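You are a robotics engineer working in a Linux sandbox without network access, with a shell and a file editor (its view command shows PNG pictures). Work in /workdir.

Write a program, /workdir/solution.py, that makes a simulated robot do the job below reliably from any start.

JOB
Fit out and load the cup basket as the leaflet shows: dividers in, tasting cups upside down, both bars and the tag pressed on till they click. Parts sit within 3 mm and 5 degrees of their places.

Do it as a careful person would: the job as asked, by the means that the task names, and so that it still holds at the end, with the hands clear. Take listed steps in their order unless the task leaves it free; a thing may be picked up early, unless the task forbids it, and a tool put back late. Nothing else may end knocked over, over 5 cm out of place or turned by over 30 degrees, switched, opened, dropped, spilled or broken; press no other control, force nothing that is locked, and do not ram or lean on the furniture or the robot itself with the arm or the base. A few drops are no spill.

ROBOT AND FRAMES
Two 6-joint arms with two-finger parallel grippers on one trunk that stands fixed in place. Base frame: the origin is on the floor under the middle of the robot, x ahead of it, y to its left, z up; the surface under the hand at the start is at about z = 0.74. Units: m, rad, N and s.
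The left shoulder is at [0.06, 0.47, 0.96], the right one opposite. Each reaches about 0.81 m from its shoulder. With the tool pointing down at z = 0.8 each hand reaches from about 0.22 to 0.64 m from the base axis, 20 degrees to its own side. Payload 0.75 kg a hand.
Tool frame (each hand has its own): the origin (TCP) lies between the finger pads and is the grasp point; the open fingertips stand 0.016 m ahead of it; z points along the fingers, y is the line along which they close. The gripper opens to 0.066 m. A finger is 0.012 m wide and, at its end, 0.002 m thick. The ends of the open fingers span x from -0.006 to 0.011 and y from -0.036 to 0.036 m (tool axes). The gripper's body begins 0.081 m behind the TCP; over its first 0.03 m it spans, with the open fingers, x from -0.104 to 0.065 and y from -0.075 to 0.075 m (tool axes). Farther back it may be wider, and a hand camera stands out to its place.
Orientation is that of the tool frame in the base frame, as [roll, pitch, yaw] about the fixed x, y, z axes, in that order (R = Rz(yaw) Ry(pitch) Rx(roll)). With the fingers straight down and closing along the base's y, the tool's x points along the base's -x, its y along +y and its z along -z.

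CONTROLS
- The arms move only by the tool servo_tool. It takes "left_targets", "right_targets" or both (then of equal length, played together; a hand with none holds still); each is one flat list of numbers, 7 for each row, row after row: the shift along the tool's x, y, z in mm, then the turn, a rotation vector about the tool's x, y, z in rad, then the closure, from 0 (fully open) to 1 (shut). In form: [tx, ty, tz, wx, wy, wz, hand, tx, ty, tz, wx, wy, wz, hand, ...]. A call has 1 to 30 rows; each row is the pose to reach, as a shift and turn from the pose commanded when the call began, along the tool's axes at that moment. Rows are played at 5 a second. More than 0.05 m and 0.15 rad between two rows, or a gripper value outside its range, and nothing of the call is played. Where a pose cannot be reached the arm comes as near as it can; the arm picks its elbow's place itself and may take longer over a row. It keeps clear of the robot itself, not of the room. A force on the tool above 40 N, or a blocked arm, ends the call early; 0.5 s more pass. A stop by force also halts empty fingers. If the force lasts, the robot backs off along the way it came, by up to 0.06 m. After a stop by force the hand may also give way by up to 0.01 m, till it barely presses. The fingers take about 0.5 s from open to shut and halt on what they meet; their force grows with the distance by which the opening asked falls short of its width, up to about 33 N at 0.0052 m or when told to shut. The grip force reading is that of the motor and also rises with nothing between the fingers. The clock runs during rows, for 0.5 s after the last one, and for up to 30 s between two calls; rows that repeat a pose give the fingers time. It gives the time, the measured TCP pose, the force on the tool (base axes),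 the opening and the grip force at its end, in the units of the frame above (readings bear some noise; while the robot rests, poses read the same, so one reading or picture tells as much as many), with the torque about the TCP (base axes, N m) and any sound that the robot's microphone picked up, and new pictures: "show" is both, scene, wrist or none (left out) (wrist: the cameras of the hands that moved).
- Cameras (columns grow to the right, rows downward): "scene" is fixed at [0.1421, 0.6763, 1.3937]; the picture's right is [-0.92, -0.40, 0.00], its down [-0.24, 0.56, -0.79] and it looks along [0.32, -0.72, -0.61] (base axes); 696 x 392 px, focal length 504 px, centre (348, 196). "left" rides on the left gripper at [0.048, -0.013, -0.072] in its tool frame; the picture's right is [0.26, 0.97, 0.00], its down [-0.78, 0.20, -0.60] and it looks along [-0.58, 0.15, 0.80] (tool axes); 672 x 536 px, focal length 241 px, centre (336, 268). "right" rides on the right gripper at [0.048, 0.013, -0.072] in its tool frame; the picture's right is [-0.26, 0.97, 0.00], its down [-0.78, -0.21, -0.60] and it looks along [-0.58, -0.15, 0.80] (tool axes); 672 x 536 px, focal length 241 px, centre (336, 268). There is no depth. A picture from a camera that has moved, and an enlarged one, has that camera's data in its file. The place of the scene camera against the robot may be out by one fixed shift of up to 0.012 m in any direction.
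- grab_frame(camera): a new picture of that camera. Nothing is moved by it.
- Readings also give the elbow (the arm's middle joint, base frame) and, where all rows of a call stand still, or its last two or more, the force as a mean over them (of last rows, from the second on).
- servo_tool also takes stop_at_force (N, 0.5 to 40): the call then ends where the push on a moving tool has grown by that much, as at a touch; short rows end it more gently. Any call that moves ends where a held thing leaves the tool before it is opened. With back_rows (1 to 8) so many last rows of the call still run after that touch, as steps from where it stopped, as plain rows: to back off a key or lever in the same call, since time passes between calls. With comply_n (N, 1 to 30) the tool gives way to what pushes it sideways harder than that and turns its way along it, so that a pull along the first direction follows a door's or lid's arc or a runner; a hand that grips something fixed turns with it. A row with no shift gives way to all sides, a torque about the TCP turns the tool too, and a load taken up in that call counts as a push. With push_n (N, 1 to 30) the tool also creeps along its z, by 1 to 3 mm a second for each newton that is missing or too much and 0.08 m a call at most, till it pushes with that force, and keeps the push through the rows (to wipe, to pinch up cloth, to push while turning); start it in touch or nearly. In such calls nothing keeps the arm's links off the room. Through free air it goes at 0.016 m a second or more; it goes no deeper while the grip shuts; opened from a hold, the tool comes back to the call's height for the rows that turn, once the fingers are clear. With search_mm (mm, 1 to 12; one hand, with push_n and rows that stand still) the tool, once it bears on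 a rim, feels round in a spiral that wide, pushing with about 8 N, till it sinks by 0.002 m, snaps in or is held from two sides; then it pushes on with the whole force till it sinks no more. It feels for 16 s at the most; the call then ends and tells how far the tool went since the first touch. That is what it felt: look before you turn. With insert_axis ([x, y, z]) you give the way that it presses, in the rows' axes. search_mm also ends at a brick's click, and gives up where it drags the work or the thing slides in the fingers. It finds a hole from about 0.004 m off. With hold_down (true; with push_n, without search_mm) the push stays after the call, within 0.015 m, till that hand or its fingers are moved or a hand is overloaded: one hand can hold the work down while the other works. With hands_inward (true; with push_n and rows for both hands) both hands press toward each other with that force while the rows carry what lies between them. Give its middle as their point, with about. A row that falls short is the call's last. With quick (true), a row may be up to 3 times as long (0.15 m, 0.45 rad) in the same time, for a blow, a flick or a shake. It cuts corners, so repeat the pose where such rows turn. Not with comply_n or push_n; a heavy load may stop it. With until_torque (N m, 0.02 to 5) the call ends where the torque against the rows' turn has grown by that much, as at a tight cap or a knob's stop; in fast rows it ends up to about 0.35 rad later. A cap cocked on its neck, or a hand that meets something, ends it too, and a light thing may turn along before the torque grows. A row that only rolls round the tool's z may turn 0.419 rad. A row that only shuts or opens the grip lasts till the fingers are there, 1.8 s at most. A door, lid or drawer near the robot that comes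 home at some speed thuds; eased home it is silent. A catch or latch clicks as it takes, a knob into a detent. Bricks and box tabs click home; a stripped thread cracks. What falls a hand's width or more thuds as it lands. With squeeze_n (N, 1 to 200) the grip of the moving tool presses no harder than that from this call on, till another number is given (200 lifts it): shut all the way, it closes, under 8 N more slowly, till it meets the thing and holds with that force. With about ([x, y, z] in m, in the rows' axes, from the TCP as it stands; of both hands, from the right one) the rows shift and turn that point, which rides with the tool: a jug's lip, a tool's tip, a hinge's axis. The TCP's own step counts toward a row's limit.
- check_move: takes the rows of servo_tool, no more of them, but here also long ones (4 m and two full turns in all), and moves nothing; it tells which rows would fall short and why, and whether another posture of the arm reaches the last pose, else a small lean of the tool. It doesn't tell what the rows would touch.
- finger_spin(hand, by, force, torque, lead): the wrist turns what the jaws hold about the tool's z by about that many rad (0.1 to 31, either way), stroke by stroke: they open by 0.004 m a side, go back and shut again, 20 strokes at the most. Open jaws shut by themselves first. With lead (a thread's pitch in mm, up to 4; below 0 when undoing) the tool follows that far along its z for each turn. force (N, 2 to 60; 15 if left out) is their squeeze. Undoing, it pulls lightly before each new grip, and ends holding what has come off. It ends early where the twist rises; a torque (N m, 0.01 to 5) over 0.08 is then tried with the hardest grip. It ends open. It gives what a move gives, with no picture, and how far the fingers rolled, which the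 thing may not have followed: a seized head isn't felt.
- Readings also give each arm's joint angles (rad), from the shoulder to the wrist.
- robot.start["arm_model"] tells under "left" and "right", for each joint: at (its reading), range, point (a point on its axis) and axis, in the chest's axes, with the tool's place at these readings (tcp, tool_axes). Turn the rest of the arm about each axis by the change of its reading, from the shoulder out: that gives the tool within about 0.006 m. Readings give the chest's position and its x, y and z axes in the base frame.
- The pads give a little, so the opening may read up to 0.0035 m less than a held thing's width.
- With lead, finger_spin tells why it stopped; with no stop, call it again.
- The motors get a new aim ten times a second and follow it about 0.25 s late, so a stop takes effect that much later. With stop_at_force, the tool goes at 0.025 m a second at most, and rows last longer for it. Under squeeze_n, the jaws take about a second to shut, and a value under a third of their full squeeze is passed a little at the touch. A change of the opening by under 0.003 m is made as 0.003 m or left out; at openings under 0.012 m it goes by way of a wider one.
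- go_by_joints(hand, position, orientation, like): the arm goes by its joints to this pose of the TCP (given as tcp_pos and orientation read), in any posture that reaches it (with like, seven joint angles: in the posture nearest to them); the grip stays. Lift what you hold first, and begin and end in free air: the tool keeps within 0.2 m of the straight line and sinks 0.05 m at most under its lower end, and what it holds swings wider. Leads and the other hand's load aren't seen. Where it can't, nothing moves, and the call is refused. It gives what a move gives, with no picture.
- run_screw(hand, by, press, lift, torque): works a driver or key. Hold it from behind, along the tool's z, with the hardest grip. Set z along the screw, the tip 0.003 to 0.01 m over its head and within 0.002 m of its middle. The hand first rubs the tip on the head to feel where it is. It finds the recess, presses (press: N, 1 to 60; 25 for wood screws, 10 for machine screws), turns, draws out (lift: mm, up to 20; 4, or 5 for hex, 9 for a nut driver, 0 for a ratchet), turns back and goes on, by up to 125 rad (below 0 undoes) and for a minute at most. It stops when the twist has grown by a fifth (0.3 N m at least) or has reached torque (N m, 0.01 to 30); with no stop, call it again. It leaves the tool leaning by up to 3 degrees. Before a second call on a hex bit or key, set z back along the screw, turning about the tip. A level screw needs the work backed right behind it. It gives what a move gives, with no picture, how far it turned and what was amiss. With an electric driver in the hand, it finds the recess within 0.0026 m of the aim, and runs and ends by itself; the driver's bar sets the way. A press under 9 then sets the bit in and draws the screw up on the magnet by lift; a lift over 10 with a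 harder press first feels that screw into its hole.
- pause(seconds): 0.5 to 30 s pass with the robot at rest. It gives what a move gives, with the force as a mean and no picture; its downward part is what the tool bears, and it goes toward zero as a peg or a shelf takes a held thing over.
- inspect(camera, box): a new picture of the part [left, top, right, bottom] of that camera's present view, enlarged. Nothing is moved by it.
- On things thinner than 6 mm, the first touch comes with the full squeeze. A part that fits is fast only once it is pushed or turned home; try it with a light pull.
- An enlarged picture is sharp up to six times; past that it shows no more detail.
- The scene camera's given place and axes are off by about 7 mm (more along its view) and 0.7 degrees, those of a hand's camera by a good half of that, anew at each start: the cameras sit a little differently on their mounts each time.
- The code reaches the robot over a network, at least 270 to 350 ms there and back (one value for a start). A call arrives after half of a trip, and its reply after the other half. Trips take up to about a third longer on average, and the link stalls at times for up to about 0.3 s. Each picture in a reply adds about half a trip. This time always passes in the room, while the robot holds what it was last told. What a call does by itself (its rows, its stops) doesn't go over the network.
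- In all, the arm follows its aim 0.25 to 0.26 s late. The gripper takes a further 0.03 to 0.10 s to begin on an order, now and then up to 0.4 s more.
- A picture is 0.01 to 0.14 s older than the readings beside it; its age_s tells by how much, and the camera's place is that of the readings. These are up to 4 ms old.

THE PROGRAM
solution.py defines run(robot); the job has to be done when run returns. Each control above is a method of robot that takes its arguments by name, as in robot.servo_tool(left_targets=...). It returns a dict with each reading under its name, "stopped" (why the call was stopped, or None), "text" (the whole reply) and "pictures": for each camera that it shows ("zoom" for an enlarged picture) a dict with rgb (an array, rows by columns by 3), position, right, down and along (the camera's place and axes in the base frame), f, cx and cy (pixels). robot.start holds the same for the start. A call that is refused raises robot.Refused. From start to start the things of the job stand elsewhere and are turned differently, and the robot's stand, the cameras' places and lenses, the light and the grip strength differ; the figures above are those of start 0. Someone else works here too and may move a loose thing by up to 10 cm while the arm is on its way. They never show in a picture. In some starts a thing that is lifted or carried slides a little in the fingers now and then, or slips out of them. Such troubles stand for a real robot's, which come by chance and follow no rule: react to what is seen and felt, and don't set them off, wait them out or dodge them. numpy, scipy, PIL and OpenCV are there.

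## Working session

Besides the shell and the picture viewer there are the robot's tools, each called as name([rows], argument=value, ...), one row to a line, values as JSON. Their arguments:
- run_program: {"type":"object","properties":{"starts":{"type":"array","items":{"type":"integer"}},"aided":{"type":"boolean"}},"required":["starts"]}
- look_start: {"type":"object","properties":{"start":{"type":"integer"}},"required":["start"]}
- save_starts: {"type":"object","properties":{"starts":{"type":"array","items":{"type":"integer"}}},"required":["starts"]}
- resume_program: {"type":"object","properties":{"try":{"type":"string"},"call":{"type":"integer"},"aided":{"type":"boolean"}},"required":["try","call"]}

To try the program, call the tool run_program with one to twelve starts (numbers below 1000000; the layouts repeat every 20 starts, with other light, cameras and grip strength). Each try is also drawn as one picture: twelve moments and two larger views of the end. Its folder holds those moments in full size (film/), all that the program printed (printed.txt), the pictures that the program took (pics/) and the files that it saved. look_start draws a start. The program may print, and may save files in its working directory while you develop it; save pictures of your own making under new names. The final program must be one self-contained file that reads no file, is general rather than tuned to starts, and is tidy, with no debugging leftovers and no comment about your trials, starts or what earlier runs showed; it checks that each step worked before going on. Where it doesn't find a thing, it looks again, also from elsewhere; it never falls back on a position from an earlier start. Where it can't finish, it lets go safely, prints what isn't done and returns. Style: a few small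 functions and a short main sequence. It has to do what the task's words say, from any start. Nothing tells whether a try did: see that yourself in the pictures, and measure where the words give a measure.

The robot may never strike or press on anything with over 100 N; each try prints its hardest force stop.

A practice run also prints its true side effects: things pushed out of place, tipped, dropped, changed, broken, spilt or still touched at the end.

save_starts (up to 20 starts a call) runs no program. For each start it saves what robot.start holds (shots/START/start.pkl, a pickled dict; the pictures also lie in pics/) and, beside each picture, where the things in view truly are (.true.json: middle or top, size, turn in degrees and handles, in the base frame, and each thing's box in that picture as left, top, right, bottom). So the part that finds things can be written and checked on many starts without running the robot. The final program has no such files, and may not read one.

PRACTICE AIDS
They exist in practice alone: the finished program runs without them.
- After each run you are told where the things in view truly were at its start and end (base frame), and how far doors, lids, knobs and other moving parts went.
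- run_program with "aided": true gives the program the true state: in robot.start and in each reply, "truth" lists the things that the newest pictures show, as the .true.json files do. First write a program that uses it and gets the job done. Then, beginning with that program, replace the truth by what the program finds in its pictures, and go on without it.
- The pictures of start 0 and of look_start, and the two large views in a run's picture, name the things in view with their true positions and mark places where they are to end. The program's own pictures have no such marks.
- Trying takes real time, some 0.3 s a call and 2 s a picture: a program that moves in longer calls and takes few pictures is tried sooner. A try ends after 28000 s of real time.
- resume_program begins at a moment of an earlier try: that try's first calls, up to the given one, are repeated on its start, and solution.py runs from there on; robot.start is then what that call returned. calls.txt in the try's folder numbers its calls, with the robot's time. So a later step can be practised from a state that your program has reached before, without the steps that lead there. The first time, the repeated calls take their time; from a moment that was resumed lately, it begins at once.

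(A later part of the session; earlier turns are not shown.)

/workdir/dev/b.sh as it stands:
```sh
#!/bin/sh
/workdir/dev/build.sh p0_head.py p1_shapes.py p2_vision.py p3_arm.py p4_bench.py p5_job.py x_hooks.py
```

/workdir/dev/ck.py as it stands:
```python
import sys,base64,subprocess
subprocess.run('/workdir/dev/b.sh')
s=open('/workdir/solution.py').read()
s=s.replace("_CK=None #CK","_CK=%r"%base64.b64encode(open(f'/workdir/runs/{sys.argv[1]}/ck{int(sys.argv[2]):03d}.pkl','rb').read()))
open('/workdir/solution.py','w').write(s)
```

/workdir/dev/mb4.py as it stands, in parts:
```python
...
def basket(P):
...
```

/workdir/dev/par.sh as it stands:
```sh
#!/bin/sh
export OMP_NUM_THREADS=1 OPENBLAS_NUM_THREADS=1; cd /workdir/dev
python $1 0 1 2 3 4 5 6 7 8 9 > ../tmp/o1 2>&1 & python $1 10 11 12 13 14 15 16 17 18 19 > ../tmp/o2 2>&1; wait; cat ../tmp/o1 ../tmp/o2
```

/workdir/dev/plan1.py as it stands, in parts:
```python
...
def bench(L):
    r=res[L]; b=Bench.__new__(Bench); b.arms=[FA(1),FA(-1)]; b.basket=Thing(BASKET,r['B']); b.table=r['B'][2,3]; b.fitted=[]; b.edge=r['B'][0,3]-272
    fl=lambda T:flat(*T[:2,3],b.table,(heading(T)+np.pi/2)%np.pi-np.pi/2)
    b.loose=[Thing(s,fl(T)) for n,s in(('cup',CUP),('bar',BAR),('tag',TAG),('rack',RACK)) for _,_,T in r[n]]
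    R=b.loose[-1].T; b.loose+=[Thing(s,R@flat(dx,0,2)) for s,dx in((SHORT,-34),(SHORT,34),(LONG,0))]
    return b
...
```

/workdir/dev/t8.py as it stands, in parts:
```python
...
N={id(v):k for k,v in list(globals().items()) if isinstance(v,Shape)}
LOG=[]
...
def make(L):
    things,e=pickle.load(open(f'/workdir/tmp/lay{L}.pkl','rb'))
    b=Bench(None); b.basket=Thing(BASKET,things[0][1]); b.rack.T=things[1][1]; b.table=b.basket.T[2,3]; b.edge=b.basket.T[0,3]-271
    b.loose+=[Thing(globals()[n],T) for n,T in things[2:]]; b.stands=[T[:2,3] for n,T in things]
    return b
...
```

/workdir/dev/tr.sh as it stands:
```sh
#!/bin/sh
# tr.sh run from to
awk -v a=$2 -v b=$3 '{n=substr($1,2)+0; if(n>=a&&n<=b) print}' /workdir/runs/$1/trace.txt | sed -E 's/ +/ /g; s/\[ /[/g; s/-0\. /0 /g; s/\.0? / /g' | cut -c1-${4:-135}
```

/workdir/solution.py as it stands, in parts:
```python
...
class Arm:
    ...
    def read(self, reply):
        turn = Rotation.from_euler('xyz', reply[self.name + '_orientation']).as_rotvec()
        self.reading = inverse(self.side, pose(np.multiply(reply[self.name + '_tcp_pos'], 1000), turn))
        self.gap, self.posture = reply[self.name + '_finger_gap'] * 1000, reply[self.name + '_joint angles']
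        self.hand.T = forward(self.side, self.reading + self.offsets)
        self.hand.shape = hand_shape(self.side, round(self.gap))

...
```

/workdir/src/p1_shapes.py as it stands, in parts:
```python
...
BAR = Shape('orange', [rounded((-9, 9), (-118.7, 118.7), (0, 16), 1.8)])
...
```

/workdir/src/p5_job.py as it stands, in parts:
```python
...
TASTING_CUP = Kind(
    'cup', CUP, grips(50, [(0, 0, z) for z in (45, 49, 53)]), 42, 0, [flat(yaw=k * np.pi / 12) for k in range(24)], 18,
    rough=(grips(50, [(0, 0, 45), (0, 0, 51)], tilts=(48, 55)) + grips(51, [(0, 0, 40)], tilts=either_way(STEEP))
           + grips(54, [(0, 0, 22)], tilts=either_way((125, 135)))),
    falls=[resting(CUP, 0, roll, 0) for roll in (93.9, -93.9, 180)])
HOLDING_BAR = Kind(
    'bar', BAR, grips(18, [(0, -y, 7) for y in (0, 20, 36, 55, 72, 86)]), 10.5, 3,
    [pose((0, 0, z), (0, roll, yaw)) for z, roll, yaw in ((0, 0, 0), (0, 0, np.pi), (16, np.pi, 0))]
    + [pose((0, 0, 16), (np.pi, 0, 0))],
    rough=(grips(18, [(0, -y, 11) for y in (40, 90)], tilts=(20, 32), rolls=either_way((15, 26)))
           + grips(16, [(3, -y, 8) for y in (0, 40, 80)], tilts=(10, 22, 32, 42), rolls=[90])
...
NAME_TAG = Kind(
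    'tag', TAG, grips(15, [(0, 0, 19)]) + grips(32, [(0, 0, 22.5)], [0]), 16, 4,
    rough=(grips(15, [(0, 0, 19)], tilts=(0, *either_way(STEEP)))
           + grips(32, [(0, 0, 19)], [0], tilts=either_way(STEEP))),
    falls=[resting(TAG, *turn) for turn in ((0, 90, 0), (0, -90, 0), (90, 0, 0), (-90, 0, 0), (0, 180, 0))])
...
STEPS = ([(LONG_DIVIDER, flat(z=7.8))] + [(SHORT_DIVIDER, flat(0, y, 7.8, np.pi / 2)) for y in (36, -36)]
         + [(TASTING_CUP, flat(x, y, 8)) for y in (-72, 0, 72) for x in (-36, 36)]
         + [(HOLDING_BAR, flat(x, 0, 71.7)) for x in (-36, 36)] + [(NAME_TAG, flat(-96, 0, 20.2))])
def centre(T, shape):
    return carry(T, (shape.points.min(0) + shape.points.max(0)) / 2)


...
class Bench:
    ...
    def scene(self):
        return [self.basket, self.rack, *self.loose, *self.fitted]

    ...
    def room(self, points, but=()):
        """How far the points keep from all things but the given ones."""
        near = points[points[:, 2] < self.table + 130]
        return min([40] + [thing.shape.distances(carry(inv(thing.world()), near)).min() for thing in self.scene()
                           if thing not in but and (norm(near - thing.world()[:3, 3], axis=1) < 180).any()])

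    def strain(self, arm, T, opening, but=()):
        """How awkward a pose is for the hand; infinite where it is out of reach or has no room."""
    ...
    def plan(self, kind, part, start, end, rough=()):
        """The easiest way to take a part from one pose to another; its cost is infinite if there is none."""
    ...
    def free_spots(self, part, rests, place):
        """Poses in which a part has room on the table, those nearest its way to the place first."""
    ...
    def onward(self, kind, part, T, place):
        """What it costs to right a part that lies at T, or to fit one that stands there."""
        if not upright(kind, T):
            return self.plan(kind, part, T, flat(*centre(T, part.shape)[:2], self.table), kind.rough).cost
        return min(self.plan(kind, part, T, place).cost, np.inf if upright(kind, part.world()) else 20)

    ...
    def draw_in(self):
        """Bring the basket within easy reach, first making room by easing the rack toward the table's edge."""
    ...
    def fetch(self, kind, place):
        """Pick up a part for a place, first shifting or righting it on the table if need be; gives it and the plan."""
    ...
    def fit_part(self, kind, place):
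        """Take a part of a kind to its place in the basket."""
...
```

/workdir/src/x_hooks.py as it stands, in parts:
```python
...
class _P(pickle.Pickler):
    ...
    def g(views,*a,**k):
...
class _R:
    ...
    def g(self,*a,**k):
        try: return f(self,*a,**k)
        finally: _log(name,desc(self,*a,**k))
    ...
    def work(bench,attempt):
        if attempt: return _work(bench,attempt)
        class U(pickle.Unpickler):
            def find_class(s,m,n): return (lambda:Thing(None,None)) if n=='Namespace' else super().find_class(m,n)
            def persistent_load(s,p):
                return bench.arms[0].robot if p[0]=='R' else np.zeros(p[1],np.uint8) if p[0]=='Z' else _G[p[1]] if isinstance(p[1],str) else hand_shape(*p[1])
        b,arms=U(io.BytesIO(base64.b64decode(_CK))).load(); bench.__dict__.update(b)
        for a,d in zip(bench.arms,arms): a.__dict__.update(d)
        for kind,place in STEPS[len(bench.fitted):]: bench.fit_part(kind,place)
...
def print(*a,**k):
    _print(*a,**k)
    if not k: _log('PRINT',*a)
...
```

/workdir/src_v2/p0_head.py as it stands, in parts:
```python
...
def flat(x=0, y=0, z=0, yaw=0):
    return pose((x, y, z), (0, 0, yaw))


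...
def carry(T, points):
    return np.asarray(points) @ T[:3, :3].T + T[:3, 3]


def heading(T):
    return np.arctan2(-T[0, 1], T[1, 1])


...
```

```bash
cd /workdir/dev; cat > t10.py <<'E'
from t8 import *
L=int(sys.argv[1]); b=make(L)
for t in b.scene():
    if not t.holder: print(N[id(t.shape)],t.T[:2,3].round(),round(np.degrees(heading(t.T))))
if b.basket.T[0,3]>535: b.draw_in()
try:
    for kind,place in STEPS: b.fit_part(kind,place)
except Trouble as e: print(e)
print(LOG); part=[t for t in b.loose if t.shape is BAR][0]; print(part.T[:2,3],b.basket.T[:2,3])
for nm,T0 in(('start',part.T),('end',b.basket.T@place)):
  for arm in b.arms:
    ok=[(round(g.pick[1,3]),round(np.degrees(np.arccos(-g.pick[2,2]))),round(min(b.strain(arm,T0@t@g.pick,g.width+12,[part]) for t in kind.turns),1)) for g in kind.grips+kind.rough[:16]]
    print(nm,arm.name,[o for o in ok if o[2]<99])
print(len(list(b.free_spots(part,[flat()],b.basket.T@place))))
for T in b.free_spots(part,[flat()],b.basket.T@place): print(T[:2,3].round(),round(np.degrees(heading(T))),round(b.onward(kind,part,T,b.basket.T@place),1),round(b.plan(kind,part,part.T,T,kind.rough).cost,1),end=' | ')
E
python t10.py 1
```

```text
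BASKET [567. 115.] 0
RACK [379.  98.] 10
TAG [314. 249.] 36
BAR [613. 421.] -86
BAR [687. 152.] -6
CUP [524. -78.] -90
CUP [ 396. -113.] -90
CUP [531. 331.] -90
CUP [399. 346.] -90
CUP [666. -98.] -90
CUP [637. 327.] -90
no bar within reach is found
['lL10:1', 'bL10/59:3', 'lL16/-12:2', 'sL10/-19:1', 'sL22/-32:3', 'cR42:8', 'cR42:10', 'cL32:3', 'cL22:3', 'cL10:2', 'cL10:3', 'bL10/-35:2']
[687.2  151.91] [522.06  75.13]
start l []
start r []
end l [(-3, 27, np.float64(7.0)), (-4, 32, np.float64(5.6)), (-5, 37, np.float64(4.6)), (-7, 42, np.float64(4.2)), (-22, 22, np.float64(4.2)), (-23, 27, np.float64(2.8)), (-24, 32, np.float64(2.0)), (-25, 37, np.float64(1.6)), (-27, 42, np.float64(1.6)), (-36, 16, np.float64(5.0)), (-38, 22, np.float64(2.8)), (-39, 27, np.float64(1.5)), (-40, 32, np.float64(0.8)), (-41, 37, np.float64(0.4)), (-43, 42, np.float64(0.4)), (-54, 10, np.float64(7.2)), (-55, 16, np.float64(5.2)), (-57, 22, np.float64(4.0)), (-58, 27, np.float64(3.5)), (-59, 32, np.float64(3.2)), (-60, 37, np.float64(3.4)), (-62, 42, np.float64(3.4)), (-71, 10, np.float64(5.4)), (-72, 16, np.float64(4.0)), (-74, 22, np.float64(3.3)), (-75, 27, np.float64(3.1)), (-76, 32, np.float64(3.3)), (-77, 37, np.float64(3.6)), (-79, 42, np.float64(3.8)), (-85, 10, np.float64(3.7)), (-86, 16, np.float64(2.5)), (-88, 22, np.float64(2.2)), (-89, 27, np.float64(2.4)), (-90, 32, np.float64(2.7)), (-91, 37, np.float64(3.0)), (-93, 42, np.float64(3.2)), (-41, 25, np.float64(2.9)), (-41, 32, np.float64(4.7)), (-44, 35, np.float64(3.0)), (-44, 40, np.float64(4.8)), (-91, 25, np.float64(3.5)), (-91, 32, np.float64(8.0)), (-94, 35, np.float64(4.4)), (-94, 35, np.float64(7.4)), (-94, 40, np.float64(8.8))]
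end r [(-93, 42, np.float64(8.2)), (-44, 40, np.float64(6.8)), (-91, 25, np.float64(9.2)), (-91, 32, np.float64(8.8)), (-94, 35, np.float64(5.6)), (-94, 40, np.float64(8.3))]
73
[687. 152.] 0 inf inf | [687. 152.] 45 6.8 inf | [651. 115.] 0 inf inf | [627. 134.] 0 11.4 inf | [639. 161.] 0 11.4 inf | [676.  27.] 0 inf inf | [662. 240.] 0 inf inf | [662. 240.] 45 4.3 inf | [662. 240.] 90 8.6 inf | [609. 242.] 45 4.4 inf | [609. 242.] 90 inf inf | [590. 268.] 45 4.4 inf | [590. 268.] 90 6.5 inf | [543. 249.] 90 6.0 inf | [650. 286.] 0 9.1 inf | [650. 286.] 45 4.4 inf | [650. 286.] 90 4.3 inf | [483. 231.] 90 4.5 inf | [496. 259.] 90 5.2 inf | [595. -88.] 90 inf inf | [524. -78.] 90 15.7 inf | [637. 327.] 0 6.5 inf | [637. 327.] -45 4.5 inf | [637. 327.] 45 4.4 inf | [637. 327.] 90 4.4 inf | [666. -98.] 0 inf inf | [666. -98.] -45 inf inf | [666. -98.] 90 inf inf | [584. 329.] -45 6.6 inf | [584. 329.] 45 4.5 inf | [584. 329.] 90 5.1 inf | [475. 288.] -45 4.6 inf | [475. 288.] 90 6.9 inf | [ 531. -105.] 90 15.7 inf | [531. 331.] -45 5.9 inf | [531. 331.] 45 4.5 inf | [531. 331.] 90 6.5 inf | [518. 337.] 0 4.6 inf | [518. 337.] -45 5.9 inf | [518. 337.] 45 4.6 inf | [518. 337.] 90 6.9 inf | [625. 374.] 0 5.4 inf | [625. 374.] -45 4.5 inf | [625. 374.] 45 4.4 inf | [625. 374.] 90 5.1 inf | [460. -96.] 90 15.4 inf | [572. 376.] 0 4.6 inf | [572. 376.] -45 4.5 inf | [572. 376.] 45 4.5 inf | [572. 376.] 90 6.4 inf | [422. 290.] -45 4.6 inf | [463. 335.] -45 4.6 inf | [463. 335.] 45 7.0 inf | [463. 335.] 90 7.2 inf | [465. 339.] 0 4.6 inf | [465. 339.] -45 4.6 inf | [465. 339.] 45 7.0 inf | [465. 339.] 90 7.2 inf | [506. 383.] 0 4.6 inf | [506. 383.] -45 4.6 inf | [506. 383.] 45 4.6 inf | [506. 383.] 90 7.1 inf | [613. 421.] 0 4.9 inf | [613. 421.] -45 4.5 inf | [613. 421.] 45 4.5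 inf | [613. 421.] 90 5.0 inf | [ 396. -113.] 0 7.7 inf | [ 396. -113.] 45 4.2 inf | [ 396. -113.] 90 15.4 inf | [399. 346.] 0 4.8 inf | [399. 346.] 45 inf inf | [399. 346.] 90 inf inf | [356. 298.] 45 inf inf | 
```

```bash
cd /workdir; dev/tr.sh 029_start61 295 359 | grep -v align; grep -h "take bar" runs/029*/trace.txt | cut -c1-80 | awk '{print $7,$8,$9,$10,$11,$12}' | sort | uniq -c
```

```text
[297] miss [-0.3 1 33.5 0.1 0 0 ] held CUP clicks 0
[303] miss [2.1 -0.5 0.3 -0.5 -0.8 0.1] held CUP clicks 0
[308] miss [0.3 -0.2 0.7 -0.5 -0.7 0.2] held CUP clicks 0
[312] miss [-0.5 0.3 1 -0.5 -0.6 0.2] FREE CUP clicks 0
[312] STEP 9 cpu 51
[315] refind 77 77 [1.6 1.6 0 0 0 0.2]
[317] refind 44 44 [-0.8 -0.3 0 0 0 0.1]
[319] take bar [686.8 153.5] left tilt 32 g -91 w 18 gap 19.1
[327] put_down [660.6 240.5 740.4]
[329] refind 78 78 [1 -1.9 0 0 0 -3.9]
[331] refind 80 80 [0 -1.8 0 0 0 0 ]
[333] take bar [657.4 242.5] left tilt 16 g -36 w 18 gap 16.8
[337] miss [-0.3 -3.4 23.1 0.4 0.1 -0.3] held BAR clicks 0
[345] miss [0.7 -0.6 4 0.2 -0.1 -0.2] held BAR clicks 0
[349] miss [0 -0.1 0.7 0.1 -0.1 0 ] FREE BAR clicks 0
[356] stop: None heard: snap [1.5, -2.4, 2.2]
[357] press_home 22 clicks 1
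[359] miss [0.4 0.7 -0.7 -0.1 -0.1 0 ] FREE BAR clicks 1
[359] STEP 10 cpu 55
      1 ] left tilt 37 g -41
      1 ] right tilt 22 g -38
      1 ] right tilt 27 g -89
      4 right tilt 22 g -38 w
      4 right tilt 27 g -39 w
      1 right tilt 37 g -41 w
      1 tilt 10 g -19 w 18
      1 tilt 10 g -35 w 18
      1 tilt 10 g -54 w 18
      1 tilt 10 g -85 w 18
      2 tilt 10 g 1 w 18
      3 tilt 16 g -36 w 18
      2 tilt 16 g -86 w 18
      6 tilt 22 g -38 w 18
      5 tilt 27 g -39 w 18
      5 tilt 32 g -40 w 18
      1 tilt 32 g -91 w 18
      1 tilt 37 g -41 w 18
```

```bash
cd /workdir; sed -i 's/(0, -y, 11) for y in (40, 90)/(0, -y, 13) for y in (40, 90)/' src/p5_job.py; cat > dev/t11.py <<'E'
from t8 import *
import os
K={'c':TASTING_CUP,'b':HOLDING_BAR,'t':NAME_TAG}[os.environ['K']]; RIM=int(os.environ.get('RIM',0))
for L in map(int,sys.argv[1:]):
    rng=np.random.default_rng(L+100*int(os.environ.get('S',0))); b=make(L)
    if b.basket.T[0,3]>535: b.draw_in()
    n=rng.choice([i for i,(k,_) in enumerate(STEPS) if k is K])
    for kind,place in STEPS[:n]: b.fit_part(kind,place)
    kind,place=STEPS[n]; part,plan=b.fetch(kind,b.basket.T@place); O=b.origin.T; part.holder=None
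    for _ in range(200):
        rest=kind.falls[-1] if RIM else kind.falls[rng.integers(min(len(kind.falls),2 if K is not NAME_TAG else 4))]
        yaw=heading(O)+rng.normal()*.3 if K is HOLDING_BAR else rng.uniform(-3.14,3.14)
        part.T=flat(*centre(O,part.shape)[:2]+rng.normal(size=2)*22,b.table,yaw)@rest
        if b.room(carry(part.T,part.shape.points),[part])>6: break
    LOG.clear(); t=time.time(); c=centre(part.T,part.shape)[:2].round(); d=np.degrees(np.arctan2(-part.T[1,2],-part.T[0,2])).round()
    try:
        for kind,place in STEPS[n:]:
            if kind is K: b.fit_part(kind,place)
    except Trouble as e: LOG.append(str(e))
    print(L,n,c,d,*LOG,round(time.time()-t),'s',flush=True)
E
dev/par.sh t8.py | grep -c "no "; K=c dev/par.sh t11.py
```

```text
0
0 8 [445. 213.] -83.0 cL48:7 cL16:3 2 s
1 5 [ 404. -142.] 162.0 cR55:8 cL10:1 cL22:3 cL10:2 cL10:3 2 s
2 8 [381. 226.] 107.0 cL69:13 cL32:6 3 s
3 7 [462. 362.] 85.0 cL69:13 cL10:1 cL10:1 3 s
4 7 [504. 248.] 4.0 cL55:8 cL10:2 cL27:5 1 s
5 7 [461. 206.] -42.0 cL90:5 cL48:7 cL10:2 cL16:4 6 s
6 5 [ 290. -123.] -56.0 cR48:7 cL27:3 cL32:5 cL10:2 cL27:5 2 s
7 8 [382. 159.] 143.0 cL69:16 cL32:6 4 s
8 7 [482. 212.] -39.0 cL10:2 cL55:16 cL16:5 13 s
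9 5 [ 312. -133.] -77.0 cR48:7 cL10:1 cL22:3 cL10:2 cL10:3 2 s
10 7 [551. 243.] -105.0 cL42:6 cL16:3 cL32:7 2 s
11 3 [ 600. -201.] 180.0 cR90:15 cR42:6 cR16:3 cR32:7 cR27:3 cL27:4 cL10:2 cL16:4 4 s
12 6 [571. 222.] -19.0 cL55:16 cL32:4 cL10:2 cL16:4 3 s
13 8 [421. 272.] 128.0 cL90:5 cL55:8 cL16:3 8 s
14 3 [ 560. -245.] -50.0 cR55:8 cR10:3 cR32:7 cR27:3 cL32:5 cL10:2 cL27:5 2 s
15 8 [413. 209.] 114.0 cL69:13 cL27:5 4 s
16 6 [587. 338.] -25.0 cL55:10 cL16:2 cL10:2 cL10:2 2 s
17 7 [495. 206.] -95.0 cL42:6 cL10:2 cL16:4 3 s
18 8 [450. 220.] -102.0 cL48:7 cL16:3 2 s
19 6 [564. 213.] -27.0 cL55:13 cL32:5 cL10:2 cL16:5 3 s
```

```bash
cd /workdir; K=c S=1 dev/par.sh t11.py | cut -c1-90;  K=c RIM=1 dev/par.sh t11.py | cut -c1-90; K=t dev/par.sh t11.py; K=b dev/par.sh t11.py
```

```text
0 7 [555. 233.] 35.0 cL90:7 cL42:6 cL10:2 cL16:3 8 s
1 4 [538. -97.] -10.0 cR90:7 cL42:6 cL32:6 cL32:3 cL22:3 cL10:2 cL10:3 10 s
2 5 [ 418. -130.] -149.0 cR90:5 cR42:6 cL32:3 cL27:3 cL10:2 cL16:4 4 s
3 6 [524. 334.] 54.0 cL125:5 cR42:6 cL10:1 cL10:1 cL10:1 7 s
4 7 [453. 233.] 69.0 cL62:13 cL10:2 cL27:5 3 s
5 4 [ 489. -156.] 177.0 cR69:16 cR32:6 cR27:3 cL32:4 cL10:2 cL16:4 2 s
6 6 [639. 213.] -165.0 cL125:16 cR42:6 cL37:6 cL10:2 cL27:5 10 s
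7 3 [ 644. -167.] -8.0 cR69:12 cR42:6 cR10:1 cR16:4 cR16:2 cL42:8 cL16:3 cL32:7 4 s
8 3 [ 655. -222.] 48.0 cR42:6 cR16:3 cR32:7 cR32:3 cL32:4 cL10:2 cL16:5 1 s
9 6 [610. 228.] 123.0 cL125:5 cR42:6 cL22:3 cL10:2 cL10:3 8 s
10 6 [679. 222.] 4.0 cL69:16 cR48:7 cL42:9 cL16:3 cL32:7 13 s
11 5 [ 380. -212.] 61.0 cR55:10 cR27:3 cL27:4 cL10:2 cL16:4 1 s
12 4 [ 455. -170.] -56.0 cR111:6 cR42:6 cR32:6 cR27:3 cL32:4 cL10:2 cL16:4 6 s
13 4 [ 583. -139.] 179.0 cR111:8 cR55:11 cR37:7 cR32:4 cL27:3 cL10:2 cL16:3 5 s
14 3 [ 575. -162.] -129.0 cR111:5 cR42:6 cR10:3 cR32:7 cR27:3 cL32:5 cL10:2 cL27:5 5 s
15 6 [643. 265.] 37.0 cL69:7 cL55:8 cL32:4 cL10:2 cL27:5 11 s
16 4 [477. -99.] -44.0 cR69:6 cR42:6 cL32:5 cL10:1 cL16:2 cL10:2 cL10:2 4 s
17 3 [ 582. -139.] -123.0 cR125:5 cR69:15 cR22:4 cR32:7 cL32:3 cL27:4 cL10:2 cL16:4 5 s
18 5 [ 362. -147.] 157.0 cR55:9 cL16:1 cL27:3 cL10:2 cL16:3 1 s
19 5 [ 351. -168.] 84.0 cR55:8 cR27:3 cL32:5 cL10:2 cL16:5 2 s
0 8 [445. 213.] 97.0 cL135:5 cR42:6 cL22:4 17 s
1 5 [ 404. -142.] -18.0 cR135:5 cR42:6 cL10:1 cL22:3 cL10:2 cL10:3 5 s
2 8 [381. 227.] 107.0 cL135:5 cL55:7 cL16:4 11 s
3 7 [462. 363.] 85.0 cL125:14 cL42:6 cL10:1 cL10:1 12 s
4 7 [504. 248.] -176.0 cL125:9 cL55:8 cL10:2 cL27:5 7 s
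5 7 [468. 232.] -69.0 cL135:12 cL55:8 cL10:2 cL16:4 9 s
6 5 [ 290. -123.] 124.0 cR135:5 cR48:7 cL27:3 cL32:5 cL10:2 cL27:5 5 s
7 8 [382. 159.] -37.0 cL135:6 cL42:6 cL32:7 9 s
8 7 [524. 222.] 134.0 cL10:2 cL135:6 cL42:9 cL16:5 8 s
9 5 [ 312. -133.] 103.0 cL135:8 cR42:6 cL10:1 cL22:3 cL10:2 cL10:3 6 s
10 7 [551. 243.] 75.0 cL135:7 cR48:7 cL42:9 cL32:7 12 s
11 3 [ 600. -201.] 180.0 cR10:3 cR125:9 cR55:8 cR32:6 cR27:3 cL27:4 cL10:2 cL16:4 8 s
12 6 [571. 222.] -19.0 cL135:5 cR48:8 cL32:5 cL10:2 cL16:4 13 s
13 8 [421. 272.] -52.0 cL135:5 cL55:7 cL16:3 8 s
14 3 [ 560. -246.] 130.0 cR135:8 cR55:10 cR10:3 cR32:7 cR27:3 cL32:5 cL10:2 cL27:5 6 s
15 8 [413. 209.] -66.0 cL135:6 cL55:8 cL27:5 10 s
16 6 [587. 337.] 155.0 cL125:7 cR42:7 cL16:2 cL10:2 cL10:2 8 s
17 7 [495. 205.] -95.0 cL135:5 cR48:7 cL32:5 cL16:4 13 s
18 8 [450. 220.] -102.0 cL135:11 cL55:8 cL16:3 9 s
19 6 [564. 213.] -27.0 cL125:8 cL48:7 cL32:5 cL10:2 cL16:5 12 s
0 11 [570. 340.] -173.0 tL90/-14:5 tL42/12:6 tL16:1 4 s
1 11 [321. 221.] 162.0 tL90:8 tR42:6 tL10:1 12 s
2 11 [313. 195.] -163.0 tL90/-14:5 tL48:6 tL10:1 8 s
3 11 [423. 443.] 175.0 tL48:6 tL10:0 2 s
4 11 [379. 168.] 94.0 tL90/-14:5 tL42/12:6 tL10:1 7 s
5 11 [354. 345.] -159.0 tL48:6 tL10:1 2 s
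6 11 [296. 161.] -56.0 no tag within reach is found 13 s
7 11 [292. 110.] 53.0 tL48:6 tR22:3 1 s
8 11 [289. 180.] -95.0 tL48:6 tL10:1 1 s
9 11 [390. 187.] -12.0 tL90/14:5 tL48/13:6 tL10:1 7 s
10 11 [355. 161.] 165.0 tL62/-11:11 tL16:2 2 s
11 11 [468. 221.] 180.0 tL125:8 tR48:9 tL10:1 13 s
12 11 [282. 224.] -109.0 tL48:6 tL10:1 2 s
13 11 [380. 382.] 38.0 tL48:6 tL10:1 1 s
14 11 [259. 145.] 130.0 tR48:11 tL10:1 1 s
15 11 [372. 310.] 24.0 tL48:6 tL10:1 1 s
16 11 [366. 334.] 65.0 tL55/-9:8 tL10:1 2 s
17 11 [336. 177.] 167.0 tL111/-14:6 tL48/13:6 tL10:1 8 s
18 11 [373. 284.] -12.0 tL90/14:5 tL42/12:6 tL10:1 7 s
19 11 [285. 230.] -117.0 tL48:6 tL10:1 2 s
0 10 [514. 292.] -90.0 bL90/-39:12 bL37/-41:5 3 s
1 9 [471. 243.] 98.0 bL90/-39:12 bL10/-35:2 bL22/-38:5 2 s
2 10 [510. 312.] 77.0 bL90/-39:12 bL37/-41:5 2 s
3 10 [576. 452.] 34.0 bL90:10 bL10/-35:2 1 s
4 10 [554. 232.] -93.0 bL90/-79:16 bL32/-40:8 2 s
5 10 [459. 265.] -87.0 bL90:11 bL32/-40:6 2 s
6 9 [ 433. -284.] -39.0 bR90:10 bR37/-41:5 bL10:1 bL42/-43:8 1 s
7 10 [541. 204.] -85.0 bL90:15 bL32/-90:11 2 s
8 10 [456. 237.] 67.0 bL90:11 bL32/-40:7 4 s
9 9 [ 509. -270.] -76.0 bR90:10 bR37/-41:5 bL16/-36:7 1 s
10 10 [551. 243.] -102.0 bL90/-36:12 bL42/-43:12 2 s
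11 9 [ 547. -301.] 122.0 bR90:10 bR32/-40:4 bL10/-85:10 1 s
12 10 [497. 308.] 118.0 bL90:11 bL27/-39:8 3 s
13 10 [609. 336.] -149.0 bL90/-79:14 bL37/-41:5 2 s
14 9 [ 580. -356.] -79.0 bR90:10 bR27/-39:4 bL10:1 bL42/-43:7 1 s
15 10 [550. 308.] -72.0 bL90:12 bL32/-76:10 3 s
16 10 [412. 402.] -34.0 bL90:11 bL16/-36:3 1 s
17 10 [562. 247.] -84.0 bL90/-39:12 bL37/-41:5 4 s
18 10 [496. 296.] 116.0 bL90/-39:16 bL32/-40:5 2 s
19 10 [454. 246.] 152.0 bL90:11 bL32/-40:7 2 s
```

```bash
cd /workdir; python - <<'E'
def sub(f,a,b,n=1):
    s=open(f).read(); assert s.count(a)>=1,(f,a); open(f,'w').write(s.replace(a,b,n))
sub('src/x_hooks.py',"for a,d in zip(bench.arms,arms): a.__dict__.update(d)","for a,d in zip(bench.arms,arms): a.clicked=False; a.__dict__.update(d)\n        #INJECT")
sub('dev/ck.py',"open('/workdir/solution.py','w').write(s)","""s=s.replace('_CALL=[0]',f'_CALL=[{int(sys.argv[2])}]')
if len(sys.argv)>3: s=s.replace('#INJECT',open(sys.argv[3]).read().strip().replace('\\n','\\n        '))
open('/workdir/solution.py','w').write(s)""")
E
cat > tmp/inj1.py <<'E'
for kind,place in STEPS[len(bench.fitted):][:1]: bench.fit_part(kind,place)
return
E
python dev/ck.py 028_start47 164 tmp/inj1.py; sed -n 163,166p runs/028_start47/calls.txt
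```

```text
163 373.2 s servo_tool
164 373.5 s grab_frame
165 380.6 s servo_tool
166 381.0 s inspect
```

resume_program(try="028_start47", call=164)

```text
start 47: the program ran to its end; ended at 502 s after 57 calls; force stops 0; side effects: none; picture: runs/030_start47/film.png
truly, at the start (base frame, m): 
truly, at the end (base frame, m): 
Not done: cup, cup, cup, cup, bar, bar, tag
cpu 8
```

```bash
cd /workdir; wc -l src/*.py; ls runs | tail -8
```

```text
   61 src/p0_head.py
  156 src/p1_shapes.py
  220 src/p2_vision.py
  189 src/p3_arm.py
   58 src/p4_bench.py
  442 src/p5_job.py
   35 src/x_cal.py
  132 src/x_hooks.py
   21 src/x_met.py
   16 src/x_noise.py
   29 src/x_press.py
   35 src/x_survey.py
 1394 total
029_start57
029_start58
029_start59
029_start60
029_start61
029_start62
029_start63
030_start47
```

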